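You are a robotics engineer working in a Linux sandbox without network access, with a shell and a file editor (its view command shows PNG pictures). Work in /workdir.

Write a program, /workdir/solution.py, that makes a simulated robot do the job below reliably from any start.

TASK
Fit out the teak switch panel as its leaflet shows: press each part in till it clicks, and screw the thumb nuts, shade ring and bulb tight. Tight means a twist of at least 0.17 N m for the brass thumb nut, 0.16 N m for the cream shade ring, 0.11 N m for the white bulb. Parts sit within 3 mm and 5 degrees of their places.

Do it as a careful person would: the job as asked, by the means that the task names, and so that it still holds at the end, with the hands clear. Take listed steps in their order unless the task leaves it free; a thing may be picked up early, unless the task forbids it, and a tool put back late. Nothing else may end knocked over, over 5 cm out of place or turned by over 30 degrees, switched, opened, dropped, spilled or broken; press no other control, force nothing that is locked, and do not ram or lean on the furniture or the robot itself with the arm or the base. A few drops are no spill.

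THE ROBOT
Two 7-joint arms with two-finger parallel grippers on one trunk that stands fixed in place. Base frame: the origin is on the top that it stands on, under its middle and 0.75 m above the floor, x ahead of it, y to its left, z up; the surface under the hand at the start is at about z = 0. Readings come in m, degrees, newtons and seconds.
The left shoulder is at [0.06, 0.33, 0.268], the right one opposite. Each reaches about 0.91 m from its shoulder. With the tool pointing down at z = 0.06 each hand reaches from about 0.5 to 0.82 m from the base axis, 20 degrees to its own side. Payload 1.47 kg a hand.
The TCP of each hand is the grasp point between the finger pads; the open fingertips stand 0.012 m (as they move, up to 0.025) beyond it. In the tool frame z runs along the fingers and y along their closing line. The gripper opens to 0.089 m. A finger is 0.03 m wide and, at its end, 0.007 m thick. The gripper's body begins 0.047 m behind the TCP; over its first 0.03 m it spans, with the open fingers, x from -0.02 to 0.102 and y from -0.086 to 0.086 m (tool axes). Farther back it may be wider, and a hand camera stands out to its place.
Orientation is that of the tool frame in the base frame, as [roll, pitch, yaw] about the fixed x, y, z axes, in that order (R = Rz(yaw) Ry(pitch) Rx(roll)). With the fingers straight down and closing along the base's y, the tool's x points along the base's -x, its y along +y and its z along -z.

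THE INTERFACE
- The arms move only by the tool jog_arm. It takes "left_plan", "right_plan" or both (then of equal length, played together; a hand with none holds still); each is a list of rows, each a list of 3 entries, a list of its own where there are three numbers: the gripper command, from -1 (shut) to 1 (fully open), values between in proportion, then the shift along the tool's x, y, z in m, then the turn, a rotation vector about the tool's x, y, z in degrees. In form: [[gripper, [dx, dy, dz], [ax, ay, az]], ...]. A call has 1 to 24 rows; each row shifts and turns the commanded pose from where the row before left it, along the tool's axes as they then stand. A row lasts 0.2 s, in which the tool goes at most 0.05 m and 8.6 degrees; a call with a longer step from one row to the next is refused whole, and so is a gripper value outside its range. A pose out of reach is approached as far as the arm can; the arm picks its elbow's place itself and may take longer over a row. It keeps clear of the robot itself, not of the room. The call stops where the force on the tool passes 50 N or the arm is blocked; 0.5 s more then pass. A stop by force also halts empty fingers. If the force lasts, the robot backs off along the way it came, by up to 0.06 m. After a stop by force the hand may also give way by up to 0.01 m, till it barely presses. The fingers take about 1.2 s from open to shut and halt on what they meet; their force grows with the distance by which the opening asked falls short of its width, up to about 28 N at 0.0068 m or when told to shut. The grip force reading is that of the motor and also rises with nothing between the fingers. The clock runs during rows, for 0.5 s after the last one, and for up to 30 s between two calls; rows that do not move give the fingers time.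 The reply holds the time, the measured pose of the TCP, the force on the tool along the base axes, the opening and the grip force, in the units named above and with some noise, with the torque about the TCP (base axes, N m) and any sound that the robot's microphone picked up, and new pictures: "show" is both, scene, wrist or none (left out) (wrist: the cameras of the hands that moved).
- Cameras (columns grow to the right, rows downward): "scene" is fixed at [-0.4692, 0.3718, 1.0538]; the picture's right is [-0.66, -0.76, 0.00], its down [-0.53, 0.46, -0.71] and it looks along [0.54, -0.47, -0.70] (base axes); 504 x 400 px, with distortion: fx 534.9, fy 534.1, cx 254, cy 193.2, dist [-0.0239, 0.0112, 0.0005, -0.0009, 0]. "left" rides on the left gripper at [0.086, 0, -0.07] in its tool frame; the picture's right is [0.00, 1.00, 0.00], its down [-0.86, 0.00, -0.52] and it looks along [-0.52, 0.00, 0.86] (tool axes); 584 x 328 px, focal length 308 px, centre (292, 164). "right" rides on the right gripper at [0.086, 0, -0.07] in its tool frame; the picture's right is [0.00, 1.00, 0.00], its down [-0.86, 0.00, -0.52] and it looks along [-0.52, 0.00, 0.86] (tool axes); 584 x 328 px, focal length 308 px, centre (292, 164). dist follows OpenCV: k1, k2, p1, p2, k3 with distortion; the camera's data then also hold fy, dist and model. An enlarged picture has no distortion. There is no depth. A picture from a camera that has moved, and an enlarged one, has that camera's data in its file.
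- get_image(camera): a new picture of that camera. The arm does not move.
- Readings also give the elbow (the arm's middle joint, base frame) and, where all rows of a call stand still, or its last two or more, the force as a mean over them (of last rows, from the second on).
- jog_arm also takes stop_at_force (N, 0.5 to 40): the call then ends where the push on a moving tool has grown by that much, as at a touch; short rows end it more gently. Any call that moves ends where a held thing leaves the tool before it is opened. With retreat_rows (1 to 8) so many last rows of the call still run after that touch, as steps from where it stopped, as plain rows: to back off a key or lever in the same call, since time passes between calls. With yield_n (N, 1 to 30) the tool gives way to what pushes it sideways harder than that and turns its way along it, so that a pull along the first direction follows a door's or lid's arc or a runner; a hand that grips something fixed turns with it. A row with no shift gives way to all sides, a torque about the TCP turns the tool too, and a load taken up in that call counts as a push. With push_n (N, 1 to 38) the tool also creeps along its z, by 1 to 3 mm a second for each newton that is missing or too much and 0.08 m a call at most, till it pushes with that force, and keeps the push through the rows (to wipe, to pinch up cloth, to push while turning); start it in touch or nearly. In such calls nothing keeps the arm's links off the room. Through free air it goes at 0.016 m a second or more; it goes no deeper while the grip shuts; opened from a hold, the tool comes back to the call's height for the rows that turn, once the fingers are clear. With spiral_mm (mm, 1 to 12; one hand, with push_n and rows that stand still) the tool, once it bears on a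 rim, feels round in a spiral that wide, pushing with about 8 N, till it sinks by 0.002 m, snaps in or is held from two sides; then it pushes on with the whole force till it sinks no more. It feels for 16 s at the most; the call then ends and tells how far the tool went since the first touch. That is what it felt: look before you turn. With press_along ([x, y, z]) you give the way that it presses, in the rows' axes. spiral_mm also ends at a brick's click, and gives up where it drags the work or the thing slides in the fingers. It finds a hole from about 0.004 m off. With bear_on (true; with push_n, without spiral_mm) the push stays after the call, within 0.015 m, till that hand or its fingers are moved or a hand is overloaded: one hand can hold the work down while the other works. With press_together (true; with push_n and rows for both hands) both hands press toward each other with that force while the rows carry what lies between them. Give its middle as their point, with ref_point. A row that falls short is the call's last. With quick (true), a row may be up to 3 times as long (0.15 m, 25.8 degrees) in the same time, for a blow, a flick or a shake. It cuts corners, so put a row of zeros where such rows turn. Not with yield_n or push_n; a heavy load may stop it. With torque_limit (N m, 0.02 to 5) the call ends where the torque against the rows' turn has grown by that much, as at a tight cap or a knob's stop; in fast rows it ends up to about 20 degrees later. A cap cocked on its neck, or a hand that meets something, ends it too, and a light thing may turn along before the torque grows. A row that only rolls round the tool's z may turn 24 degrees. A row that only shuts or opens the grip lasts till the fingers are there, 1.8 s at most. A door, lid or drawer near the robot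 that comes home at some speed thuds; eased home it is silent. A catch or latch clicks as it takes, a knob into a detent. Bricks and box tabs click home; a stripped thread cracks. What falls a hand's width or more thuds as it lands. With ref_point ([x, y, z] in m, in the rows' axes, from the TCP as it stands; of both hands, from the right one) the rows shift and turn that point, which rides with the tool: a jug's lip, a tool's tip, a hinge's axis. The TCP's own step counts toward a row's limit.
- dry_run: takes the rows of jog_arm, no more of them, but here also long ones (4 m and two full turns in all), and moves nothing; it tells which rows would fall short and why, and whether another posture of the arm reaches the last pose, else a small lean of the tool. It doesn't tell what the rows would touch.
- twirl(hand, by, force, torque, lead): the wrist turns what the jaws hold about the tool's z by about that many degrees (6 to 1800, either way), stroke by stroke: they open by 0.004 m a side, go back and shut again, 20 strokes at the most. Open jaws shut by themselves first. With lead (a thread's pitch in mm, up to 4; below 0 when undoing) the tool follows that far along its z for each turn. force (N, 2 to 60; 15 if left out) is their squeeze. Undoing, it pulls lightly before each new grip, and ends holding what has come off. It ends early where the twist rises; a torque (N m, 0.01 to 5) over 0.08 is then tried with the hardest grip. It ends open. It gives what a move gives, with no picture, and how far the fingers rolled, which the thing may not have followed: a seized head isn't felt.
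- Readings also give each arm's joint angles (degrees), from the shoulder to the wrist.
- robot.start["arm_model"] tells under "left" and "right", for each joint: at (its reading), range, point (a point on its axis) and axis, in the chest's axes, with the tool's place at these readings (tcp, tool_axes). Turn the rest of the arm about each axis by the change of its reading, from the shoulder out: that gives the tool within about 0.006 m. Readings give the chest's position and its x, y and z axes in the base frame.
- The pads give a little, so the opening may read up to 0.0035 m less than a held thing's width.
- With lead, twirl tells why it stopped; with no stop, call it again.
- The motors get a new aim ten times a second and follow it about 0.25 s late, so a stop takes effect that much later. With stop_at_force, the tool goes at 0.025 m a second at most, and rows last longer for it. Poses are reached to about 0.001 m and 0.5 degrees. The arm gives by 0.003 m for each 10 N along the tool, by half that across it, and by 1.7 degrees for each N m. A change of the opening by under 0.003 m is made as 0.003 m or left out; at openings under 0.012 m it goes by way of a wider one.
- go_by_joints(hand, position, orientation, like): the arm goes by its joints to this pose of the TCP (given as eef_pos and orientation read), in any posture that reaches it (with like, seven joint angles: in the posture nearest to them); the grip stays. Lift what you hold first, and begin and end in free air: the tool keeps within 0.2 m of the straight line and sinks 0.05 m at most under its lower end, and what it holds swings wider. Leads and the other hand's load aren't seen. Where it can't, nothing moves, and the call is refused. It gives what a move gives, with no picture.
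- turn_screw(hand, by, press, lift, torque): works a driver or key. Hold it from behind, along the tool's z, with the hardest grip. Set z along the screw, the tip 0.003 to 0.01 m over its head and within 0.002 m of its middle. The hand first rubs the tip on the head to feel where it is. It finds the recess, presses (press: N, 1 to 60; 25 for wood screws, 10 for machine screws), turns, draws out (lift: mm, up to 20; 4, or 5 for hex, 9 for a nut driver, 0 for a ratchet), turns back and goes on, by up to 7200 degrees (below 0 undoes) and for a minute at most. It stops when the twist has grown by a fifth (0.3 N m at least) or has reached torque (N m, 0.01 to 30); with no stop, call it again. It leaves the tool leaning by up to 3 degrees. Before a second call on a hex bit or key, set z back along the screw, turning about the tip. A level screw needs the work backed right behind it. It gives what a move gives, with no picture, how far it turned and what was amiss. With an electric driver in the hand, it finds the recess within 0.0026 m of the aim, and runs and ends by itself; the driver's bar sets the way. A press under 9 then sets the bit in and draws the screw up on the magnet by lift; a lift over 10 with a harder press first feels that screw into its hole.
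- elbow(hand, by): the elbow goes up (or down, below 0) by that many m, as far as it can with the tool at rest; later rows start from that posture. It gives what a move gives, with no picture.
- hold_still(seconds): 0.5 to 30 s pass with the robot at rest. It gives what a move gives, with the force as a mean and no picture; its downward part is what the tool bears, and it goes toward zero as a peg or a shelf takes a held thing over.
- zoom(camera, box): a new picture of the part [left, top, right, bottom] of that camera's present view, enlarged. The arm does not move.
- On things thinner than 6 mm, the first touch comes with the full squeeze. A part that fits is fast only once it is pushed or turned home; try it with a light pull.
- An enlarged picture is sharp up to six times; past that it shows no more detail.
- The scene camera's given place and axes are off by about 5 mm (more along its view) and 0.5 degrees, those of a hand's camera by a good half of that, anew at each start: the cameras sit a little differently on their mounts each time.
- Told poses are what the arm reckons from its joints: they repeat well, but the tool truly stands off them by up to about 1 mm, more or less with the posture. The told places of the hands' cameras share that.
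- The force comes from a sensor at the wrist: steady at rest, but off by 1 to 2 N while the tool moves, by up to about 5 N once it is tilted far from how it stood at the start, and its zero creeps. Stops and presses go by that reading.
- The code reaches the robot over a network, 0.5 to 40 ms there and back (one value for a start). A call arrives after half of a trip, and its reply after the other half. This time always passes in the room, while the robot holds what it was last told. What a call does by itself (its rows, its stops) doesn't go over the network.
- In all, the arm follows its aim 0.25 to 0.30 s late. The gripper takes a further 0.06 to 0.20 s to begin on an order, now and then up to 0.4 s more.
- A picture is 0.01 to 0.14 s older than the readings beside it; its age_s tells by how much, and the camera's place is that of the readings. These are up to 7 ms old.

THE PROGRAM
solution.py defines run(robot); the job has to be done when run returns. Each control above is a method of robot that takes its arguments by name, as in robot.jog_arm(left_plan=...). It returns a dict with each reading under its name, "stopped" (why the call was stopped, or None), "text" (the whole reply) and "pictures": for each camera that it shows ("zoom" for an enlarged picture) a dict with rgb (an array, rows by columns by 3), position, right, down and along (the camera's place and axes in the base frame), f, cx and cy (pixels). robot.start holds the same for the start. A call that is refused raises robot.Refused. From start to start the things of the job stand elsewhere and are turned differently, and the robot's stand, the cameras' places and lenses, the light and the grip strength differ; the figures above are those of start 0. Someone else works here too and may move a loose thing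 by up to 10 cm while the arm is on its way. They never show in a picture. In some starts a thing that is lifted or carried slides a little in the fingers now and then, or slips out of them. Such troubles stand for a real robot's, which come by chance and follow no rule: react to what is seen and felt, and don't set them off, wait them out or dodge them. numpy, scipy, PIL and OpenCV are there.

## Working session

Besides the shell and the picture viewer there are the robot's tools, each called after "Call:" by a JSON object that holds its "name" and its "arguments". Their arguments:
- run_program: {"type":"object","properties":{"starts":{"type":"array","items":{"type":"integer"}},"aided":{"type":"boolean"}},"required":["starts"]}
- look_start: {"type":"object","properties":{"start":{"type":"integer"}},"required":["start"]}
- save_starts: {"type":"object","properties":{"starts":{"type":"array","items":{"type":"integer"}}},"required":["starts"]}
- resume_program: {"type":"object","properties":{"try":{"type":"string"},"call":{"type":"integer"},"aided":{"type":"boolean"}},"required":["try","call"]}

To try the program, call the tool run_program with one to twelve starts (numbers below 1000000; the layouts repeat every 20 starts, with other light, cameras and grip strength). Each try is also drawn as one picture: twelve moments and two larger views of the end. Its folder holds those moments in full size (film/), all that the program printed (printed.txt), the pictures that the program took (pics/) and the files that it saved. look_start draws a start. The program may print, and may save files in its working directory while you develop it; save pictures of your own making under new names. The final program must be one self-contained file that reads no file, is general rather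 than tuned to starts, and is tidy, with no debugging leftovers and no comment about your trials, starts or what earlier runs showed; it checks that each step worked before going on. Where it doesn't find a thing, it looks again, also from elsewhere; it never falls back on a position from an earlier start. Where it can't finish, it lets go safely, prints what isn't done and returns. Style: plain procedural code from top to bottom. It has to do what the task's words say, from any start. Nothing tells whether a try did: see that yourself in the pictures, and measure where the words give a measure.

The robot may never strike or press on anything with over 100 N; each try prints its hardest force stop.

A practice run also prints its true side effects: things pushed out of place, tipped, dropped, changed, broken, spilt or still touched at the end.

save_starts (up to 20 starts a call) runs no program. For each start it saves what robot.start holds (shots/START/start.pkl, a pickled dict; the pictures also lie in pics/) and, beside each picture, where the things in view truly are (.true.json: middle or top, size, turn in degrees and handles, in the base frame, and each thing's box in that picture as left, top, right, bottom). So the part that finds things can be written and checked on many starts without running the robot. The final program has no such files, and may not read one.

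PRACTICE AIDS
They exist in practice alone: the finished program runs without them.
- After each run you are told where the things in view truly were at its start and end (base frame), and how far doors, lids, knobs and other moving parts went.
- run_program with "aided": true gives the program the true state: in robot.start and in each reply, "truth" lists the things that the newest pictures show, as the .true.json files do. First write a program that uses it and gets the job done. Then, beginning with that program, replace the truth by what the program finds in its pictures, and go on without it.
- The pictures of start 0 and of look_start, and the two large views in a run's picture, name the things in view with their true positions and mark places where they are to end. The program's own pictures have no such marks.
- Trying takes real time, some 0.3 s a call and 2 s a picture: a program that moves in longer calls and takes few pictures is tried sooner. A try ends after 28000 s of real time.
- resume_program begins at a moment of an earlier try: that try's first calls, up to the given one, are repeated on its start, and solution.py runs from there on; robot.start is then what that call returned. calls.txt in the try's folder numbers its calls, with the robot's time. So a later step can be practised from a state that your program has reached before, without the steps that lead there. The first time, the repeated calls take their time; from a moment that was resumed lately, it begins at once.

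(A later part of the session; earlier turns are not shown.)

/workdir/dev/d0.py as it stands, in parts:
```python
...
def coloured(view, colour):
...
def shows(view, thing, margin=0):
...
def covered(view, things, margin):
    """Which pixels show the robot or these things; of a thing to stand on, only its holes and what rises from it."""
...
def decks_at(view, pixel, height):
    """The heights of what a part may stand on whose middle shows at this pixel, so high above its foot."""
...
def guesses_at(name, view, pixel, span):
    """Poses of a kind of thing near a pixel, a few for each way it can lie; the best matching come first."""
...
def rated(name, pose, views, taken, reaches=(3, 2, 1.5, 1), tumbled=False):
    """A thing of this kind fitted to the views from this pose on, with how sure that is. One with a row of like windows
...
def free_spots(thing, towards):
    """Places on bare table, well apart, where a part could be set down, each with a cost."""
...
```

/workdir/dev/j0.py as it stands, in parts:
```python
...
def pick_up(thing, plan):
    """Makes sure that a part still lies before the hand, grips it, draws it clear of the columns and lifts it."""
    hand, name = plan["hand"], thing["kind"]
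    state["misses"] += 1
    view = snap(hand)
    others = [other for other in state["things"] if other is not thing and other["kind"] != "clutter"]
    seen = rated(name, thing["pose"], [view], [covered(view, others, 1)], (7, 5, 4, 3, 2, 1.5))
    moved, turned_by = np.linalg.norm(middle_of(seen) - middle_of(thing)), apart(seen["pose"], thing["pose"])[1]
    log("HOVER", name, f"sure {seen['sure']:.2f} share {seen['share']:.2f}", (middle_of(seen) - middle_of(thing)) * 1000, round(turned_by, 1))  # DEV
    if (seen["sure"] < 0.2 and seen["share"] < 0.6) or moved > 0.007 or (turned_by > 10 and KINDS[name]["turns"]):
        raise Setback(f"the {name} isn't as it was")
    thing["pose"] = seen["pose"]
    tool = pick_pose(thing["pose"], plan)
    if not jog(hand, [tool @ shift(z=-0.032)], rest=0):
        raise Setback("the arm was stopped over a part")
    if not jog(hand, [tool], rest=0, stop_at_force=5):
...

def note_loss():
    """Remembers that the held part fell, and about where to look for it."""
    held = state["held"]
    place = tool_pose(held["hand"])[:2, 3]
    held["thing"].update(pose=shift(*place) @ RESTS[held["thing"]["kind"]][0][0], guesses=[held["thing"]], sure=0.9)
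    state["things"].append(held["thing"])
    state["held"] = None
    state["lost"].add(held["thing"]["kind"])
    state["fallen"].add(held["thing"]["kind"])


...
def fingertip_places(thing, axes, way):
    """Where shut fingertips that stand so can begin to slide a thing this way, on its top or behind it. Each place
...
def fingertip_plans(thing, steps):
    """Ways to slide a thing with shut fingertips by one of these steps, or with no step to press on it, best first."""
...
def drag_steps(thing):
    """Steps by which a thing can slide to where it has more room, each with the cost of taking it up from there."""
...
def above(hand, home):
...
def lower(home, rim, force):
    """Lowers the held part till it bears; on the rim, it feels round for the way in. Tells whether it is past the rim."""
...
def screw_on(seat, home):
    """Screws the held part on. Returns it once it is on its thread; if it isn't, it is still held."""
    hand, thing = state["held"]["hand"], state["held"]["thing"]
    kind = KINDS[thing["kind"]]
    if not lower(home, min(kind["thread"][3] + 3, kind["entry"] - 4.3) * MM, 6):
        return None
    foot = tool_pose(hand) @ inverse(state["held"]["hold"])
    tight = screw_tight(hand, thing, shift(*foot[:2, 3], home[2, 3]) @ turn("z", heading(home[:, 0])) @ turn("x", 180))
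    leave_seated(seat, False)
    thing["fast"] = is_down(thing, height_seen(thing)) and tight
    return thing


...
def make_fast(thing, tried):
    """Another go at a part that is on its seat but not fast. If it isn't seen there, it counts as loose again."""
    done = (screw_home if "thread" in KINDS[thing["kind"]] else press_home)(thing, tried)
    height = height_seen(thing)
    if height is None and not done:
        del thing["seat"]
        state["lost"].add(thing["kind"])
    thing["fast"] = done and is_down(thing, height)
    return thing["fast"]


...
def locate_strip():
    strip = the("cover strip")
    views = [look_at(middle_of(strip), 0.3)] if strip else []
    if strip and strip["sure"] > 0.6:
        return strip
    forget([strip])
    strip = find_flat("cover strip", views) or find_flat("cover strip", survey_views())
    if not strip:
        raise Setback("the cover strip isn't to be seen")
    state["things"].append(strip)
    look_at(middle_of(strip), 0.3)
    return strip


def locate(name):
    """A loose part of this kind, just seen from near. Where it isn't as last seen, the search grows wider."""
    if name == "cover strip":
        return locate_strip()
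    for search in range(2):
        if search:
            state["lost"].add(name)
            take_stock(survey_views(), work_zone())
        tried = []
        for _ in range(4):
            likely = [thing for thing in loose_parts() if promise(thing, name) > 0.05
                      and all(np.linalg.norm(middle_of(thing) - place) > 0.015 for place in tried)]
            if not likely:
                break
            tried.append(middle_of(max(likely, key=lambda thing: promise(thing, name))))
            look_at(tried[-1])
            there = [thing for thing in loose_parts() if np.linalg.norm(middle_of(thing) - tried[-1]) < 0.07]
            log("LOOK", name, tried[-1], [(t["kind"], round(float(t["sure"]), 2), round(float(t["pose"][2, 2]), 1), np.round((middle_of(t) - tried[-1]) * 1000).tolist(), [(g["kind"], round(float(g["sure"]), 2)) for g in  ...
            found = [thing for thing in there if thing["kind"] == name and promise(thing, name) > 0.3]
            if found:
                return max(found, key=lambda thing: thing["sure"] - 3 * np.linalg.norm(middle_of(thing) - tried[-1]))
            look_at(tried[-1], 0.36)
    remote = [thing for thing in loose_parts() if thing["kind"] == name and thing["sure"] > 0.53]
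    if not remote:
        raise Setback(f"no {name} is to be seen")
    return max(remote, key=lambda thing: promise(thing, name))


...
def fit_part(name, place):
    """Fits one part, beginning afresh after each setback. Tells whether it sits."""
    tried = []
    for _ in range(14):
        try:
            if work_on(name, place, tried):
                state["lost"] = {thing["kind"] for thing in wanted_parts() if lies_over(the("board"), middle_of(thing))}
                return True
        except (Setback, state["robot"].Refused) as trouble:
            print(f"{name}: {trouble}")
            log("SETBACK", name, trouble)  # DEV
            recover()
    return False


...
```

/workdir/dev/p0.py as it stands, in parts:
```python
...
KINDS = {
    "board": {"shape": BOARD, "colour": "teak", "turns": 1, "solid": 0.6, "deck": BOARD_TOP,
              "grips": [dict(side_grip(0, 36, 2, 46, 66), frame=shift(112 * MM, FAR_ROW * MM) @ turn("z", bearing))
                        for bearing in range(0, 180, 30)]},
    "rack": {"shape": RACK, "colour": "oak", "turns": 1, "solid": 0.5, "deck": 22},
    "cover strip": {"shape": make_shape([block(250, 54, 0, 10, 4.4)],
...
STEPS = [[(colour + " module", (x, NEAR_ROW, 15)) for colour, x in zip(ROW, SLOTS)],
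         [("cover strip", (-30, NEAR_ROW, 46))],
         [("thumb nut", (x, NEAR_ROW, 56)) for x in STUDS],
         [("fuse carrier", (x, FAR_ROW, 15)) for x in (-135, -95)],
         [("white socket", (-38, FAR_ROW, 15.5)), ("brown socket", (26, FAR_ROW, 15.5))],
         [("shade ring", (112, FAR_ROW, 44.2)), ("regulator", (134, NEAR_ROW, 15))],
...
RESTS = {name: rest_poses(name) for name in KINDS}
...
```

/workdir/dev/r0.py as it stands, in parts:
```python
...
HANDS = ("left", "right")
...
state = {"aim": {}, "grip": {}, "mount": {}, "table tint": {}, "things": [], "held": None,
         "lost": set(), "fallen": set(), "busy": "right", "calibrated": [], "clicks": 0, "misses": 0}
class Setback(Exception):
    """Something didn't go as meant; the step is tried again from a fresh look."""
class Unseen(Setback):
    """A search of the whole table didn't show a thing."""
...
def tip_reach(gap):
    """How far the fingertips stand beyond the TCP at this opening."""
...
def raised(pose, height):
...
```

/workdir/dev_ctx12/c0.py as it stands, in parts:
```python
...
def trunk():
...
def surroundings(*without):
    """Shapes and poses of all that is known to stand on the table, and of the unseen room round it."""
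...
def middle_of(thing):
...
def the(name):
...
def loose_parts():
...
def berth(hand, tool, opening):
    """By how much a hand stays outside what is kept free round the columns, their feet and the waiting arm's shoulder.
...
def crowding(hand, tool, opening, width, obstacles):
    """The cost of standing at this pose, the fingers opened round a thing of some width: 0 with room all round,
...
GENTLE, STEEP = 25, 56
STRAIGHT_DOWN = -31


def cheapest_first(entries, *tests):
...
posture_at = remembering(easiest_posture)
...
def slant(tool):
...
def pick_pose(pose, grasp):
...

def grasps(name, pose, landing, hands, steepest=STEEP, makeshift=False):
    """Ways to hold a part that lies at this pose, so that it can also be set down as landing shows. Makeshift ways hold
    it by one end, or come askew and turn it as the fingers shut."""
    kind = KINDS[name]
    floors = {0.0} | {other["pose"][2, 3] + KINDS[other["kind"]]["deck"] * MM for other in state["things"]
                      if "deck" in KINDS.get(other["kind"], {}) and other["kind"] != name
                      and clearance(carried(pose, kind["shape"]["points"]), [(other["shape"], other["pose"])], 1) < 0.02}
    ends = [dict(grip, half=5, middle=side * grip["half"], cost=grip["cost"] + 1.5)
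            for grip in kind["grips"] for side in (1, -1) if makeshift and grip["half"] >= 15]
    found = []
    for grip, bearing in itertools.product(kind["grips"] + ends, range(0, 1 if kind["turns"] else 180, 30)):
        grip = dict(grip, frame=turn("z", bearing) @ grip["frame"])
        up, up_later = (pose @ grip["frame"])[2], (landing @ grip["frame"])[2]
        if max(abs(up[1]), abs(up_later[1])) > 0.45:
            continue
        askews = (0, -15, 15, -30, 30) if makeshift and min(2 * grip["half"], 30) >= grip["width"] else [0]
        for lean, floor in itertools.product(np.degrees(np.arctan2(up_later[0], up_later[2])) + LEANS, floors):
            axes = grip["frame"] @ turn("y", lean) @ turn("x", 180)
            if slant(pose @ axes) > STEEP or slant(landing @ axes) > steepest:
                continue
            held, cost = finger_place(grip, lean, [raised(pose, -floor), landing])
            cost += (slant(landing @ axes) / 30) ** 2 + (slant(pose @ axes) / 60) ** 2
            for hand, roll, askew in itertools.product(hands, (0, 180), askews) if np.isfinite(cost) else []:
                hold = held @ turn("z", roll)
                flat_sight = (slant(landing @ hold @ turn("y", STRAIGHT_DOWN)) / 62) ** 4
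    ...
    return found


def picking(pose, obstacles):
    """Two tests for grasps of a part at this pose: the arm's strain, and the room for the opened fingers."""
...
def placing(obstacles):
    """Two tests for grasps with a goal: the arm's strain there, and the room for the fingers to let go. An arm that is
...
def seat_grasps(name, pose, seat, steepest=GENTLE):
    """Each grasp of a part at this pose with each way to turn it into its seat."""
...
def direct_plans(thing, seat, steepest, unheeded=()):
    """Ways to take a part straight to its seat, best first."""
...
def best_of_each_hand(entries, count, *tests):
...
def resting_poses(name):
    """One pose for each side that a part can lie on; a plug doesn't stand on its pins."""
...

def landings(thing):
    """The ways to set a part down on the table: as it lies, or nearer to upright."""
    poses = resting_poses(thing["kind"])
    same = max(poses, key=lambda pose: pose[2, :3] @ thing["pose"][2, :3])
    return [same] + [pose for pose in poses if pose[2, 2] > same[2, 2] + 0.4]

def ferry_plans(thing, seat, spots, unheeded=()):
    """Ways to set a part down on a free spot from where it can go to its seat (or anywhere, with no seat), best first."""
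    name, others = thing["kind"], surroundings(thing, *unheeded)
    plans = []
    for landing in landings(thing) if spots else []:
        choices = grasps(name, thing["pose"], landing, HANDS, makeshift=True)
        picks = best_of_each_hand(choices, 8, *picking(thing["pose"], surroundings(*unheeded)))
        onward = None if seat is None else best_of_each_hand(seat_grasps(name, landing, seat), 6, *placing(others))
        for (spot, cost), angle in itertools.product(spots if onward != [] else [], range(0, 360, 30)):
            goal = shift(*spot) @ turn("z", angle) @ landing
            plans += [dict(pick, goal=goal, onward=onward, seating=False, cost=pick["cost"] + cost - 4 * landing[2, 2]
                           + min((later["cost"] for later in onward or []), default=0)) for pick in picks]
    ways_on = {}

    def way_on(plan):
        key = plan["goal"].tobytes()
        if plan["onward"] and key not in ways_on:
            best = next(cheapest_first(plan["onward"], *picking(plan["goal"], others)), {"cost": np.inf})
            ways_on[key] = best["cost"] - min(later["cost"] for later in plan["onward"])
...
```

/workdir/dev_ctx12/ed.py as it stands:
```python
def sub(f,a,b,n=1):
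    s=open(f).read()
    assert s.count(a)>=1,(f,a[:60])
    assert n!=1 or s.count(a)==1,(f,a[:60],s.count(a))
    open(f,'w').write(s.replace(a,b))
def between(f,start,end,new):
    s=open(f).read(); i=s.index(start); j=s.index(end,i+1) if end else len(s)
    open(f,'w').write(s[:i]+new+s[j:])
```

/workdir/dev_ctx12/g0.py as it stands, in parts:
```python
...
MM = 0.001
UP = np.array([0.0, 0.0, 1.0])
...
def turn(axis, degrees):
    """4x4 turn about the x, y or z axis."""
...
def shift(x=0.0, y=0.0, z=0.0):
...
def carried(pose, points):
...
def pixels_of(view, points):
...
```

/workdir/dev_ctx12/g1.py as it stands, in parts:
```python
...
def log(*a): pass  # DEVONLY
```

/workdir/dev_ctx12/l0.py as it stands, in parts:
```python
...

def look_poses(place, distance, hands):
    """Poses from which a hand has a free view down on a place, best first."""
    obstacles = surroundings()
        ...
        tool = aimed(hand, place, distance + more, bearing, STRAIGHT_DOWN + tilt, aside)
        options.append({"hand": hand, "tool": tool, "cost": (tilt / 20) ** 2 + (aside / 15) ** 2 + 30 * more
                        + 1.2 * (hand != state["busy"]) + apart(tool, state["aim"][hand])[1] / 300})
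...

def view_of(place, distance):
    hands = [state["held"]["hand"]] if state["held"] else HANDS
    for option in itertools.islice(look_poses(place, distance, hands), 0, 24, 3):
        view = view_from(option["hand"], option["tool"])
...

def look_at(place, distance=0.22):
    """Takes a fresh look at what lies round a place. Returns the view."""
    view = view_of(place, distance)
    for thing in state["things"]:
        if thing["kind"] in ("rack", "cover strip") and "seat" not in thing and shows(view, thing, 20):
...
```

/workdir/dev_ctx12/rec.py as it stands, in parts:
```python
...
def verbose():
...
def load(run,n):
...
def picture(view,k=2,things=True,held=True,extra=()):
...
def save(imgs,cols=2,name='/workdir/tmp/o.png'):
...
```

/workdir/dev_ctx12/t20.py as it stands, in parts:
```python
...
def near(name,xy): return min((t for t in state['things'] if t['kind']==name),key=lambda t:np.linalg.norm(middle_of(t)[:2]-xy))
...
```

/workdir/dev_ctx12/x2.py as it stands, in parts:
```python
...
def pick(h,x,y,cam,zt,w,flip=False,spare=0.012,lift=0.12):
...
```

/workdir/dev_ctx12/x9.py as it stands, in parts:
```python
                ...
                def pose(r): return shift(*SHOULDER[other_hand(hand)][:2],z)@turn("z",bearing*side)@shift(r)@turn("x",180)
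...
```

View /workdir/tmp/o.png

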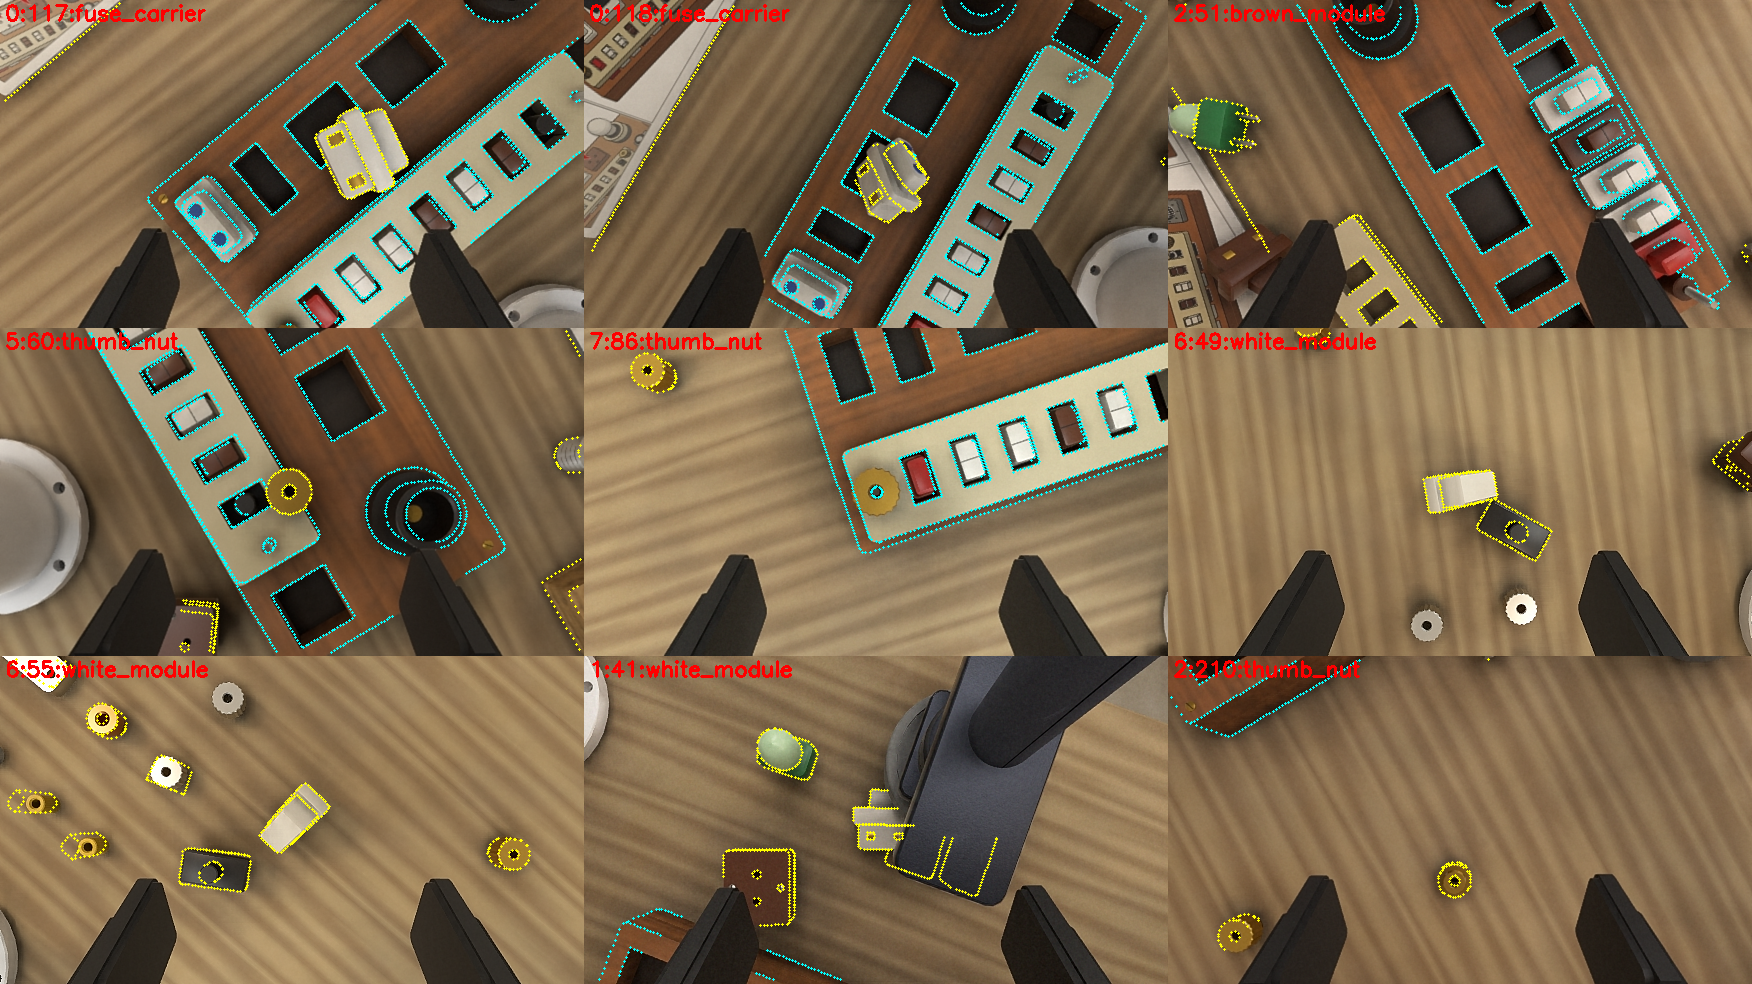

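```bash
cd /workdir/dev; python3 - <<'E'
from ed import *
sub('c0.py','''        choices = grasps(name, thing["pose"], landing, HANDS, makeshift=True)
''','''        for fall in (0, 0.006, 0.012):
            choices = grasps(name, thing["pose"], raised(landing, fall), HANDS, makeshift=True)
            if choices:
                break
''')
sub('c0.py','''            goal = shift(*spot) @ turn("z", angle) @ landing
            plans += [dict(pick, goal=goal, onward=onward, seating=False, cost=pick["cost"] + cost - 4 * landing[2, 2]''','''            goal = shift(*spot + fall * UP) @ turn("z", angle) @ landing
            plans += [dict(pick, goal=goal, onward=onward, seating=False, cost=pick["cost"] + cost - 10 * landing[2, 2]''')
sub('c0.py','''    """Ways to set a part down on a free spot from where it can go to its seat (or anywhere, with no seat), best first."""''','''    """Ways to set a part down on a free spot from where it can go to its seat (or anywhere, with no seat), best first.
    A part too small for slanting fingers to stand it up on the table is let go a little above it."""''')
sub('l0.py','''def look_poses(place, distance, hands):
    """Poses from which a hand has a free view down on a place, best first."""''','''def look_poses(place, distance, hands, oblique=False):
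    """Poses from which a hand has a free view of a place, from straight above or obliquely, best first."""''')
sub('l0.py','''"cost": (tilt / 20) ** 2 + (aside / 15) ** 2''','''"cost": ((tilt - 31 * oblique) / 20) ** 2 + (aside / 15) ** 2''')
sub('l0.py','''def view_of(place, distance):''','''def view_of(place, distance, oblique=False):''')
sub('l0.py','''look_poses(place, distance, hands), 0, 24, 3)''','''look_poses(place, distance, hands, oblique), 0, 24, 3)''')
sub('l0.py','''def look_at(place, distance=0.22):''','''def look_at(place, distance=0.22, oblique=False):''')
sub('l0.py','''    view = view_of(place, distance)
''','''    view = view_of(place, distance, oblique)
''')
sub('j0.py','''            look_at(tried[-1])
''','''            look_at(tried[-1], oblique=name in state["fallen"] and KINDS[name]["shape"]["radius"] < 0.02)
''')
sub('j0.py','''    """A loose part of this kind, just seen from near. Where it isn't as last seen, the search grows wider."""''','''    """A loose part of this kind, just seen from near. Where it isn't as last seen, the search grows wider. Only an oblique
    view tells which way up a small part has fallen."""''')
sub('j0.py','''            state["lost"].add(name)
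            take_stock''','''            note_astray(name)
            take_stock''')
sub('j0.py','''    state["lost"].add(held["thing"]["kind"])
    state["fallen"].add(held["thing"]["kind"])
''','''    note_astray(held["thing"]["kind"])
''')
sub('j0.py','''        state["lost"].add(thing["kind"])
''','''        note_astray(thing["kind"])
''')
sub('j0.py','''def note_loss():''','''def note_astray(name):
    """From now on such a part is looked for at any slant, and until the next part is fitted also on the board."""
    state["fallen"].add(name)
    state["lost"].add(name)


def note_loss():''')
sub('j0.py','''(7, 5, 4, 3, 2, 1.5))
    moved''','''(7, 5, 4, 3, 2, 1.5), thing.get("tumbled"))
    moved''')
sub('j0.py','''    if not lower(home, min(kind["thread"][3] + 3, kind["entry"] - 4.3) * MM, 6):
        return None''','''    if not lower(home, min(kind["thread"][3] + 3, kind["entry"] - 4.3) * MM, 6):
        return None
    if above(hand, home) < -0.003:
        raise Setback(f"the {thing['kind']} doesn't take its thread")''')
sub('j0.py','''raise Setback("the cover strip isn't to be seen")''','''raise Unseen("the cover strip isn't to be seen")''')
sub('j0.py','''raise Setback(f"no {name} is to be seen")''','''raise Unseen(f"no {name} is to be seen")''')
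sub('j0.py','''    tried = []
    for _ in range(14):
        try:''','''    tried, patience = [], 16
    while patience > 0:
        patience -= 1
        try:''')
sub('j0.py','''            log("SETBACK", name, trouble)  # DEV
''','''            log("SETBACK", name, trouble)  # DEV
            patience -= 4 * isinstance(trouble, Unseen)
''')
E
grep -n "LOW" ../runs/04[45]*/log.txt | wc -l; grep -A3 -h "^LOW" ../runs/04[45]*/log.txt | grep -B1 "twi" | grep LOW | tr -d '[]' | awk '{print $4}' | sort -n | sed -n '1,4p;$p'
cat > t43.py <<'E'
from rec import *
import time
verbose()
v=load('047_start7',86); state['fallen']={'thumb nut'}
board=the('board')['pose']; p=carried(board,[-.143,-.045,.071]); px=pixels_of(v,p); u,w=px.astype(int)
taken=[covered(v,state['things'],3)]
print(coloured(v,'brass')[w-24:w+25:4,u-24:u+25:4].astype(int)+2*taken[0][w-24:w+25:4,u-24:u+25:4], v['tints'][w+12,u+12], decks_at(v,px,0.009))
print([(round(g['sure'],2),round(g['share'],2),middle_of(g)) for g in [rated('thumb nut',q,[v],taken) for q in guesses_at('thumb nut',v,px,20)]])
for run,n,name in (('047_start0',73,'thumb nut'),('047_start2',210,'thumb nut')):
  for kind in ('thumb nut','knob'):
    v=load(run,n); th=min((t for t in loose_parts() if t['kind']==name),key=lambda t:np.linalg.norm(middle_of(t)[:2]-v['camera'][:2,3]))
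    state['aim']={h:v['tool'] for h in HANDS}
    th.update(kind=kind,shape=KINDS[kind]['shape'],pose=shift(*middle_of(th)[:2])@RESTS[kind][1 if n==73 else 2][0])
    seat=the('board')['pose']@shift(.083,-.045,.056); t0=time.time()
    spots=free_spots(th,seat[:3,3])
    for s in (seat,None):
        p=next(ferry_plans(th,s,spots),None)
        print(kind,round(th['pose'][2,2],2),s is not None,p and (p['hand'],round(p['cost'],1),round(slant(pick_pose(th['pose'],p))),round(slant(p['goal']@p['hold'])),p['goal'][2]),round(time.time()-t0,1))
E
OMP_NUM_THREADS=1 python3 t43.py
```

```text
461
3.416
3.655
3.697
3.844
6.878
[[2 2 0 0 0 0 0 0 0 2 2 2 2]
 [2 0 0 1 1 3 3 3 1 1 2 2 2]
 [0 0 1 3 3 3 3 3 3 3 3 2 2]
 [2 1 3 3 3 3 3 3 3 3 3 2 2]
 [2 1 3 3 3 3 3 3 3 3 3 3 2]
 [3 3 3 3 3 2 2 3 3 3 3 3 2]
 [3 3 3 3 3 2 2 2 3 3 3 3 2]
 [3 3 3 3 3 2 2 3 3 3 3 1 2]
 [3 1 3 3 3 3 3 3 3 3 3 1 2]
 [2 3 3 3 3 3 3 3 3 3 3 1 2]
 [2 3 3 3 3 3 3 3 3 3 1 0 0]
 [2 2 2 1 1 1 1 1 1 1 0 0 0]
 [2 2 2 2 0 0 1 0 0 0 0 0 0]] [-0.103  0.612  0.252] [0.03300000000000003, 0.05600000000000003]
[(0.59, 0.6, array([ 0.24 , -0.103,  0.065]))]
thumb nut -0.0 True None 0.5
thumb nut -0.0 False ('left', 2.0, 8, 8, array([ 0.131,  0.991, -0.   ,  0.011])) 0.8
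knob -0.06 True None 0.6
knob -0.06 False ('left', 2.6, 7, 7, array([ 0.13 ,  0.99 , -0.056,  0.014])) 0.9
thumb nut -1.0 True None 1.2
thumb nut -1.0 False ('left', 12.1, 0, 0, array([ 0.   ,  0.   , -1.   ,  0.018])) 2.2
knob -1.0 True None 2.5
knob -1.0 False ('left', 6.6, 55, 33, array([ 0.99 , -0.13 , -0.056,  0.02 ])) 4.6
```

```bash
cd /workdir/dev; python3 - <<'E'
from ed import *
sub('c0.py','''def grasps(name, pose, landing, hands, steepest=STEEP, makeshift=False):
    """Ways to hold a part that lies at this pose, so that it can also be set down as landing shows. Makeshift ways hold
    it by one end, or come askew and turn it as the fingers shut."""''','''def grasps(name, pose, landing, hands, steepest=STEEP, makeshift=False, fall=0):
    """Ways to hold a part that lies at this pose, so that it can also be set down as landing shows, or let go by some fall
    above that. Makeshift ways hold it by one end, or come askew and turn it as the fingers shut."""''')
sub('c0.py','''        grip = dict(grip, frame=turn("z", bearing) @ grip["frame"])
''','''        grip = dict(grip, frame=turn("z", bearing) @ grip["frame"], deepest=-99 if fall and not grip["cost"] else grip["deepest"])
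''')
sub('c0.py','''[raised(pose, -floor), landing])''','''[raised(pose, -floor), raised(landing, fall)])''')
sub('c0.py','''        for fall in (0, 0.006, 0.012):
            choices = grasps(name, thing["pose"], raised(landing, fall), HANDS, makeshift=True)
            if choices:
                break
        picks = best_of_each_hand(choices, 8, *picking(thing["pose"], surroundings(*unheeded)))
''','''        for fall in (0, 0.012) if thing["shape"]["radius"] < SMALL else [0]:
            choices = grasps(name, thing["pose"], landing, HANDS, makeshift=True, fall=fall)
            picks = best_of_each_hand(choices, 8, *picking(thing["pose"], surroundings(*unheeded)))
            if picks:
                break
''')
sub('c0.py','''STRAIGHT_DOWN = -31
''','''STRAIGHT_DOWN = -31
SMALL = 0.02
''')
sub('j0.py','''["radius"] < 0.02)''','''["radius"] < SMALL)''')
E
sed -i 's/^v=load(.047_start7.,86).*/if 0:/; s/^board=the/  board=the/; s/^taken=/  taken=/; s/^print(col/  print(col/; s/^print(\[(round/  print([(round/' t43.py
sed -i "s/,p\['goal'\]\[2\]),round/,p['goal'][2],(inverse(p['hold'])@np.r_[th['shape']['middle'],1])[:3]*1000),round/" t43.py
OMP_NUM_THREADS=1 python3 t43.py; python3 -c "
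from j0 import *
print({k:round(v['shape']['radius'],3) for k,v in KINDS.items()}, tip_reach(0.024))"
```

```text
thumb nut -0.0 True None 2.8
thumb nut -0.0 False ('left', 2.0, 8, 8, array([ 0.131,  0.991, -0.   ,  0.011]), array([-1.1  , -0.   , 20.918])) 4.4
knob -0.06 True None 2.1
knob -0.06 False ('left', 2.6, 7, 7, array([ 0.13 ,  0.99 , -0.056,  0.014]), array([-1.86 , -0.   , 18.645])) 3.5
thumb nut -1.0 True None 1.1
thumb nut -1.0 False ('left', 12.1, 0, 0, array([ 0.   ,  0.   , -1.   ,  0.018]), array([-0.   , -0.   , 18.818])) 2.0
knob -1.0 True None 3.7
knob -1.0 False ('left', 6.5, 55, 33, array([ 0.99 , -0.13 , -0.056,  0.026]), array([-10.505,   0.   ,  19.932])) 7.1
{'board': np.float64(0.185), 'rack': np.float64(0.089), 'cover strip': np.float64(0.127), 'red module': np.float64(0.029), 'white module': np.float64(0.029), 'brown module': np.float64(0.029), 'bell module': np.float64(0.029), 'thumb nut': np.float64(0.015), 'fuse carrier': np.float64(0.032), 'white socket': np.float64(0.037), 'brown socket': np.float64(0.037), 'shade ring': np.float64(0.028), 'regulator': np.float64(0.032), 'bulb': np.float64(0.04), 'knob': np.float64(0.017), 'charger': np.float64(0.035), 'night light': np.float64(0.032)} 0.024909721361522134
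```

```bash
cd /workdir/dev; cat > t44.py <<'E'
from rec import *
import c0
v=load('047_start0',73); state['aim']={h:v['tool'] for h in HANDS}
th=min((t for t in loose_parts() if t['kind']=='thumb nut'),key=lambda t:np.linalg.norm(middle_of(t)[:2]-v['camera'][:2,3]))
for kind,r in (('thumb nut',1),('knob',1),('thumb nut',2)):
  for pos in ((0.29,-0.06),(0.4,0.1)):
    th.update(kind=kind,shape=KINDS[kind]['shape'],pose=shift(*pos)@RESTS[kind][r][0])
    for landing in landings(th)[1:]:
      for fall in (0,0.012,0.016):
        ch=grasps(kind,th['pose'],landing,HANDS,makeshift=True,fall=fall)
        picks=best_of_each_hand(ch,8,*picking(th['pose'],surroundings()))
        if ch or fall==0.016: print(kind,pos,round(landing[2,2],1),fall,len(ch),len(picks),sorted({(round(slant(th['pose']@c['hold'])),round(slant(landing@c['hold']))) for c in ch}))
E
OMP_NUM_THREADS=1 python3 t44.py | cut -c1-170
```

```text
thumb nut (0.29, -0.06) 1.0 0.012 16 6 [(36, 55), (41, 50), (45, 45), (50, 40)]
thumb nut (0.29, -0.06) 1.0 0.016 16 6 [(36, 55), (41, 50), (45, 45), (50, 40)]
thumb nut (0.4, 0.1) 1.0 0.012 16 0 [(36, 55), (41, 50), (45, 45), (50, 40)]
thumb nut (0.4, 0.1) 1.0 0.016 16 0 [(36, 55), (41, 50), (45, 45), (50, 40)]
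knob (0.29, -0.06) 1.0 0.012 16 4 [(39, 55), (44, 50), (49, 45), (54, 40)]
knob (0.29, -0.06) 1.0 0.016 16 4 [(39, 55), (44, 50), (49, 45), (54, 40)]
knob (0.4, 0.1) 1.0 0.012 16 0 [(39, 55), (44, 50), (49, 45), (54, 40)]
knob (0.4, 0.1) 1.0 0.016 16 0 [(39, 55), (44, 50), (49, 45), (54, 40)]
thumb nut (0.29, -0.06) -0.0 0.016 8 2 [(45, 45), (50, 41)]
thumb nut (0.29, -0.06) -0.0 0.016 8 3 [(45, 45), (50, 41)]
thumb nut (0.29, -0.06) -0.0 0.016 8 2 [(45, 45), (50, 41)]
thumb nut (0.29, -0.06) -0.0 0.016 8 4 [(45, 45), (50, 41)]
thumb nut (0.29, -0.06) -0.0 0.016 8 3 [(45, 45), (50, 41)]
thumb nut (0.29, -0.06) -0.0 0.016 8 4 [(45, 45), (50, 41)]
thumb nut (0.29, -0.06) -0.0 0.016 8 4 [(45, 45), (50, 41)]
thumb nut (0.29, -0.06) -0.0 0.016 8 4 [(45, 45), (50, 41)]
thumb nut (0.29, -0.06) -0.0 0.016 8 4 [(45, 45), (50, 41)]
thumb nut (0.29, -0.06) -0.0 0.016 8 4 [(45, 45), (50, 41)]
thumb nut (0.29, -0.06) -0.0 0.016 8 3 [(45, 45), (50, 41)]
thumb nut (0.29, -0.06) -0.0 0.016 8 4 [(45, 45), (50, 41)]
thumb nut (0.29, -0.06) 1.0 0.016 0 0 []
thumb nut (0.4, 0.1) -0.0 0.016 8 0 [(45, 45), (50, 41)]
thumb nut (0.4, 0.1) -0.0 0.016 8 0 [(45, 45), (50, 41)]
thumb nut (0.4, 0.1) -0.0 0.016 8 0 [(45, 45), (50, 41)]
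thumb nut (0.4, 0.1) -0.0 0.016 8 4 [(45, 45), (50, 41)]
thumb nut (0.4, 0.1) -0.0 0.016 8 0 [(45, 45), (50, 41)]
thumb nut (0.4, 0.1) -0.0 0.016 8 0 [(45, 45), (50, 41)]
thumb nut (0.4, 0.1) -0.0 0.016 8 0 [(45, 45), (50, 41)]
thumb nut (0.4, 0.1) -0.0 0.016 8 0 [(45, 45), (50, 41)]
thumb nut (0.4, 0.1) -0.0 0.016 8 0 [(45, 45), (50, 41)]
thumb nut (0.4, 0.1) -0.0 0.016 8 0 [(45, 45), (50, 41)]
thumb nut (0.4, 0.1) -0.0 0.016 8 0 [(45, 45), (50, 41)]
thumb nut (0.4, 0.1) -0.0 0.016 8 0 [(45, 45), (50, 41)]
thumb nut (0.4, 0.1) 1.0 0.016 0 0 []
```

```bash
cd /workdir/dev; python3 - <<'E'
from ed import *
s=open('c0.py').read()
i=s.index('def ferry_plans'); j=s.index('    ways_on = {}')
s=s[:i]+'''def ferry_grasps(name, pose, landing):
    """Ways to hold a part for setting it down as landing shows. One that is too small for slanting fingers to turn it
    over on the table is let go a little above it."""
    for fall in (0, 0.012, 0.016) if KINDS[name]["shape"]["radius"] < SMALL else [0]:
        found = [dict(grasp, fall=fall) for grasp in grasps(name, pose, landing, HANDS, makeshift=True, fall=fall)]
        if found:
            return found
    return []


def ferry_plans(thing, seat, spots, unheeded=()):
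    """Ways to set a part down on a free spot from where it can go to its seat, best first. With no seat, it is to lie so
    that it can be turned nearer to upright from there."""
    name, others = thing["kind"], surroundings(thing, *unheeded)
    plans = []
    for landing in landings(name, thing["pose"]) if spots else []:
        picks = best_of_each_hand(ferry_grasps(name, thing["pose"], landing), 8, *picking(thing["pose"], surroundings(*unheeded)))
        if not picks:
            continue
        if seat is None:
            onward = [grasp for later in landings(name, landing)[1:] for grasp in ferry_grasps(name, landing, later)] or None
        else:
            onward = best_of_each_hand(seat_grasps(name, landing, seat), 6, *placing(others))
        for (spot, cost), angle in itertools.product(spots if onward != [] else [], range(0, 360, 30)):
            rest = shift(*spot) @ turn("z", angle) @ landing
            cost += min((later["cost"] for later in onward or []), default=0) - 10 * landing[2, 2]
            plans += [dict(pick, goal=raised(rest, pick["fall"]), rest=rest, onward=onward, seating=False, cost=pick["cost"] + cost)
                      for pick in picks]
'''+s[j:]
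open('c0.py','w').write(s)
sub('c0.py','''        key = plan["goal"].tobytes()''','''        key = plan["rest"].tobytes()''')
sub('c0.py','''*picking(plan["goal"], others))''','''*picking(plan["rest"], others))''')
sub('c0.py','''def landings(thing):
    """The ways to set a part down on the table: as it lies, or nearer to upright."""
    poses = resting_poses(thing["kind"])
    same = max(poses, key=lambda pose: pose[2, :3] @ thing["pose"][2, :3])''','''def landings(name, lying):
    """The ways to set a part down on the table: as it lies, or nearer to upright."""
    poses = resting_poses(name)
    same = max(poses, key=lambda pose: pose[2, :3] @ lying[2, :3])''')
E
cat > t45.py <<'E'
from rec import *
import time
rng=np.random.default_rng(int(sys.argv[1]))
v=load('047_start0',73); state['aim']={h:v['tool'] for h in HANDS}
th=min((t for t in loose_parts() if t['kind']=='thumb nut'),key=lambda t:np.linalg.norm(middle_of(t)[:2]-v['camera'][:2,3]))
tumble=shift(z=0.0195)@turn('x',135)@shift(z=-0.022)
for kind,r in eval(sys.argv[2]):
    sp=free_spots(th,np.array([0.3,rng.uniform(-.3,.2),0])); pos=sp[rng.integers(len(sp))][0]
    rest=RESTS[kind][r][0] if r>=0 else tumble
    th.update(kind=kind,shape=KINDS[kind]['shape'],pose=shift(*pos)@turn('z',rng.uniform(0,360))@rest)
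    seat=the('board')['pose']@shift(*np.array([p for s in STEPS for n,p in s if n==kind][-1] if 'module' not in kind else (-135,38,15))*MM); t0=time.time(); out=[]
    for k in range(6):
        spots=free_spots(th,seat[:3,3])
        if next(direct_plans(th,seat,GENTLE),None): out.append('SEAT'); break
        p=next(ferry_plans(th,seat,spots),None) or next(ferry_plans(th,None,spots),None)
        if not p: out.append('none'); break
        out.append((p['hand'][0],round(slant(pick_pose(th['pose'],p))),round(slant(p['goal']@p['hold'])),round(p['rest'][2,2],1),p['fall']))
        th['pose']=p['rest']
    print(kind,r,pos[:2],out,round(time.time()-t0),flush=True)
E
export OMP_NUM_THREADS=1; timeout 280 python3 t45.py 1 "[('thumb nut',1)]*4+[('thumb nut',2)]*3" > /tmp/a1 & timeout 280 python3 t45.py 2 "[('knob',1)]*3+[('knob',2)]*2+[('white module',-1)]*2+[('white module',1)]*2" > /tmp/a2; wait; cat /tmp/a1 /tmp/a2
```

```text
thumb nut 1 [ 0.423 -0.212] [('l', 8, 8, -0.0, 0), ('l', 41, 50, 1.0, 0.012), 'SEAT'] 13
thumb nut 1 [0.381 0.013] [('l', 36, 55, 1.0, 0.012), 'SEAT'] 1
thumb nut 1 [ 0.393 -0.095] [('l', 41, 50, 1.0, 0.012), 'SEAT'] 1
thumb nut 1 [ 0.423 -0.212] [('r', 41, 50, 1.0, 0.012), 'SEAT'] 1
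thumb nut 2 [0.165 0.061] [('l', 50, 41, -0.0, 0.016), ('l', 41, 50, 1.0, 0.012), 'SEAT'] 27
thumb nut 2 [0.366 0.115] [('l', 50, 41, -0.0, 0.016), ('l', 41, 50, 1.0, 0.012), 'SEAT'] 18
thumb nut 2 [ 0.426 -0.314] [('l', 50, 41, -0.0, 0.016), ('l', 41, 50, 1.0, 0.012), 'SEAT'] 25
knob 1 [ 0.246 -0.038] [('l', 39, 55, 1.0, 0.012), 'SEAT'] 1
knob 1 [0.294 0.025] [('r', 39, 55, 1.0, 0.012), 'SEAT'] 2
knob 1 [ 0.42  -0.179] [('r', 44, 50, 1.0, 0.012), 'SEAT'] 2
knob 2 [ 0.387 -0.101] [('l', 55, 33, -0.1, 0.012), ('l', 39, 55, 1.0, 0.012), 'SEAT'] 45
knob 2 [ 0.216 -0.041] [('l', 55, 33, -0.1, 0.012), ('l', 39, 55, 1.0, 0.012), 'SEAT'] 52
white module -1 [ 0.252 -0.032] [('l', 33, 12, 0.0, 0), ('l', 45, 45, 1.0, 0), 'SEAT'] 46
white module -1 [ 0.162 -0.023] [('l', 5, 40, 0.0, 0), ('l', 45, 45, 1.0, 0), 'SEAT'] 28
white module 1 [ 0.426 -0.305] [('r', 0, 0, 0.0, 0), ('l', 35, 55, 1.0, 0), 'SEAT'] 4
white module 1 [0.207 0.082] [('l', 35, 55, 1.0, 0), 'SEAT'] 1
```

```bash
cd /workdir/dev; sed -n 560,640p ../runs/047_start7/log.txt | grep -v "^  t\|SPOT" | cut -c1-200 | head; cat > t46.py <<'E'
from rec import *
import time,c0
out=[]
for run,n,name in (('047_start7',52,'brown module'),('047_start1',42,'white module')):
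    v=load(run,n); state['aim']={h:v['tool'] for h in HANDS}
    th=min((t for t in loose_parts() if t['kind']==name),key=lambda t:middle_of(t)[0]); print(name,middle_of(th),th['pose'][:3,:3].round(2).tolist())
    out.append(picture(v,1.4))
    t0=time.time(); steps=drag_steps(th); print(len(steps),[(s[:2].round(3).tolist(),round(c,1)) for s,c in steps[:6]],round(time.time()-t0))
    p=next(fingertip_plans(th,steps),None); print(p and (p['hand'],slant(p['tool']),p['on top']),round(time.time()-t0))
    # best berth over poses
    best=[]
    for bearing,tilt,roll in itertools.product(range(0,360,15),(0,10,20,30,40,50,60,70),range(0,360,45)):
        axes=turn('z',bearing)@turn('y',tilt)@turn('z',roll)@turn('x',180)
        for tool,top,risk in fingertip_places(th,axes,np.array([1.,0,0])):
            for h in HANDS:
                b=berth(h,tool,0)
                if b>-0.002: best.append((np.isfinite(crowding(h,raised(tool,0.002),0,0,surroundings())),round(b,3),h,bearing,tilt,roll,top))
    print(len(best),[b for b in best if b[0]][:12],sorted(best)[-3:])
save(out,2)
E
OMP_NUM_THREADS=1 timeout 250 python3 t46.py | cut -c1-700
```

```text
SHOT 44
SHOT 45
SHOT 46
SHOT 47
SHOT 48
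SHOT 49
SHOT 50
brown module [ 0.036 -0.26   0.012] [[0.0, 0.01, 1.0], [0.0, 1.0, -0.01], [-1.0, 0.0, 0.0]]
14 [([0.009, 0.005], 24.8), ([0.014, 0.008], 24.7), ([0.019, 0.011], 24.9), ([0.026, 0.015], 24.5), ([0.039, 0.022], 23.2), ([0.052, 0.03], 22.1)] 0
None 2
114 [(True, 0.0, 'right', 75, 20, 45, False), (True, -0.002, 'left', 75, 30, 45, False), (True, -0.002, 'right', 75, 30, 45, False), (True, -0.002, 'right', 75, 40, 45, False), (True, 0.001, 'left', 75, 40, 135, False), (True, 0.001, 'right', 75, 40, 135, False), (True, 0.001, 'right', 75, 40, 315, False), (True, -0.002, 'right', 75, 50, 135, False), (True, -0.002, 'right', 75, 50, 315, False), (True, -0.0, 'right', 105, 20, 0, False), (True, -0.0, 'right', 105, 40, 90, False), (True, -0.0, 'right', 105, 40, 270, False)] [(True, 0.003, 'right', 120, 40, 0, False), (True, 0.003, 'right', 120, 40, 180, False), (True, 0.003, 'right', 150, 30, 315, False)]
white module [ 0.05  -0.034  0.012] [[0.0, 0.32, -0.95], [0.0, -0.95, -0.32], [-1.0, 0.0, 0.0]]
5 [([0.005, -0.009], 21.6), ([0.008, -0.014], 20.6), ([0.011, -0.019], 20.2), ([0.015, -0.026], 18.3), ([0.009, -0.005], 22.2)] 1
None 7
4088 [] [(False, 0.212, 'left', 150, 40, 180, False), (False, 0.212, 'right', 150, 40, 0, False), (False, 0.212, 'right', 150, 40, 180, False)]
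```

View /workdir/tmp/o.png

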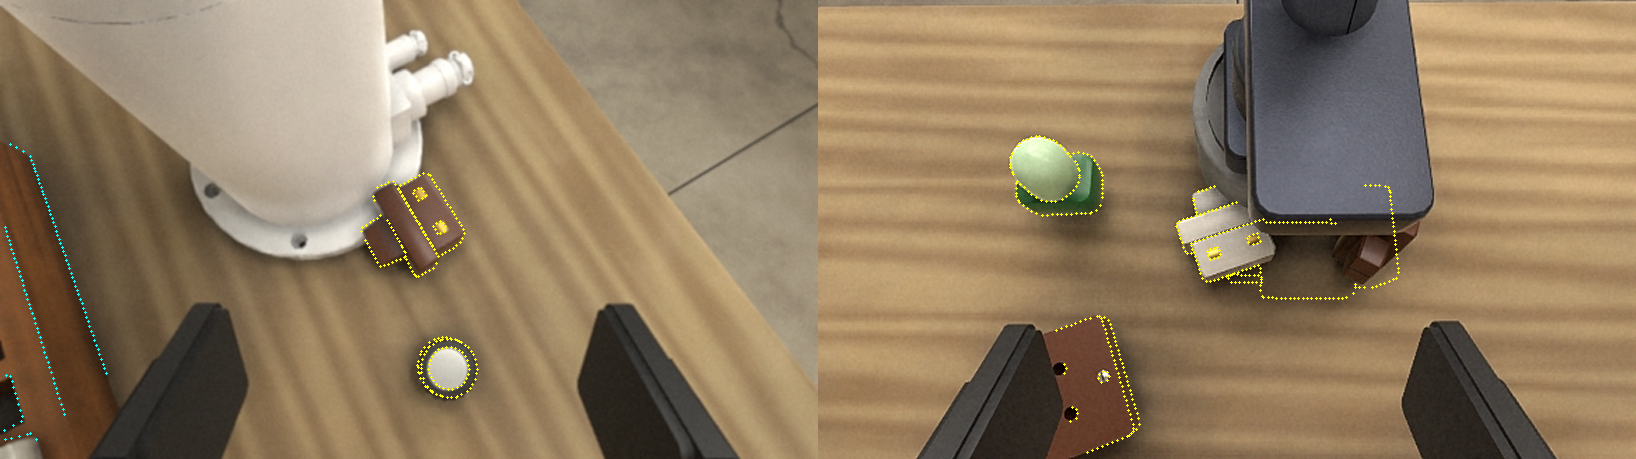

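```bash
cd /workdir/dev; grep -n "MAST\|trunk()" v0.py d0.py l0.py | head; sed -n '/^def make_view/,/^def seen/p' v0.py | head -60; cat > t47.py <<'E'
from rec import *
import time,c0,collections
v=load('047_start1',42); state['aim']={h:v['tool'] for h in HANDS}
th=min((t for t in loose_parts() if t['kind']=='white module'),key=lambda t:middle_of(t)[0])
for t in state['things']:
    if np.linalg.norm(middle_of(t)[:2])<0.2: print(t['kind'],middle_of(t),t['shape']['low'],t['shape']['high'])
for label,obs in (('all',surroundings()),('no clutter',surroundings(*[t for t in state['things'] if t['kind']=='clutter'])),('trunk',trunk())):
  for way in (-60,-30,0,-90):
    ok=[]
    for bearing,tilt,roll in itertools.product(range(0,360,30),(0,10,20,30,40,50),range(0,360,45)):
        axes=turn('z',bearing)@turn('y',tilt)@turn('z',roll)@turn('x',180)
        for tool,top,risk in fingertip_places(th,axes,turn('z',way)[:3,0]):
            for h in HANDS:
                if posture_at(h,tool) and np.isfinite(crowding(h,raised(tool,0.002),0,0,obs)): ok.append((h[0],bearing,tilt,roll,top))
    print(label,way,len(ok),ok[:4],flush=True)
E
OMP_NUM_THREADS=1 timeout 200 python3 t47.py | cut -c1-220; ls ../runs/047_start1/film | head -3
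```

```text
v0.py:52:            "centre": np.array([picture["cx"], picture["cy"]]) - 0.5, "robot": [(finger_shape(gap), tool)] + trunk()}
def make_view(picture, hand, tool, gap):
    """A picture with its camera, what of the robot stands in it, and its tints: how much lighter, warmer and greener
    than the table each pixel is."""
    rgb = picture["rgb"].astype(np.float32)
    state["mount"].setdefault(hand, inverse(tool) @ told_camera(picture))  # DEV
    view = {"tones": cv2.GaussianBlur(np.sqrt(rgb + 4) * 16, (0, 0), 0.8), "hand": hand, "tool": tool,
            "camera": tool @ state["mount"][hand], "f": picture["f"],
            "centre": np.array([picture["cx"], picture["cy"]]) - 0.5, "robot": [(finger_shape(gap), tool)] + trunk()}
    view["rgb"] = picture["rgb"]  # DEV
    view["open"] = ~grown(sum(silhouette(view, *item) for item in view["robot"]), 2)
    mixes = np.array([[1 / 3, 1 / 3, 1 / 3], [1, 0, -1], [-0.5, 1, -0.5]], np.float32)
    tints = np.log(cv2.GaussianBlur(rgb, (0, 0), 0.8) + 6) @ mixes.T
    samples = tints[::3, ::3][view["open"][::3, ::3]]
    table = state["table tint"].get(hand, np.median(samples, 0))
    for _ in range(4):
        alike = np.sum(((samples - table) / [0.5, 0.14, 0.035]) ** 2, 1) < 1
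        if alike.mean() > 0.08:
            table = np.median(samples[alike], 0)
    state["table tint"].setdefault(hand, table)
    view["tints"] = tints - table.astype(np.float32)
    view["tt"] = table  # DEV
    return view


# ---------------------------------------------------------------- fitting shapes to pictures


def hidden_by(shape, pose, eye, points, grow):
    """Which points have the shape, grown by so much, between them and the eye."""
    back = inverse(pose)
    eye, points = carried(back, eye), carried(back, points)
    rays = points - eye
    reach = np.clip(rays @ (shape["middle"] - eye) / np.sum(rays * rays, 1), 0, 1)
    near = np.linalg.norm(eye + rays * reach[:, None] - shape["middle"], axis=1) < shape["radius"] + 0.004
    hidden = np.zeros(len(points), bool)
    for body in shape["bodies"] if near.any() else []:
        normals = body["planes"][:, :3]
        outside = normals @ eye + body["planes"][:, 3] - grow
        rate = rays[near] @ normals.T
        crossing = -outside / np.where(np.abs(rate) < 1e-12, 1e-12, rate)
        enters = np.where(rate < 0, crossing, 0).max(1)
        leaves = np.where(rate >= 0, crossing, 1).min(1)
        hidden[near] |= enters < np.minimum(leaves, 1)
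    return hidden


def seen_edges(shape, pose, view, others=(), spacing=4.0):
brown socket [ 0.126 -0.102  0.015] [-0.026 -0.023  0.   ] [0.026 0.023 0.03 ]
charger [0.049 0.033 0.018] [-0.018 -0.011  0.   ] [0.018 0.011 0.06 ]
night light [ 0.031 -0.115  0.031] [-0.018 -0.013  0.   ] [0.018 0.013 0.061]
white module [ 0.05  -0.034  0.012] [-0.012 -0.023  0.   ] [0.012 0.023 0.044]
charger [ 0.066 -0.003  0.011] [-0.018 -0.011  0.   ] [0.018 0.011 0.06 ]
all -60 0 []
all -30 0 []
all 0 0 []
all -90 0 []
no clutter -60 0 []
no clutter -30 0 []
no clutter 0 0 []
no clutter -90 0 []
trunk -60 0 []
trunk -30 0 []
trunk 0 0 []
trunk -90 0 []
00_0s.png
01_47s.png
02_102s.png
```

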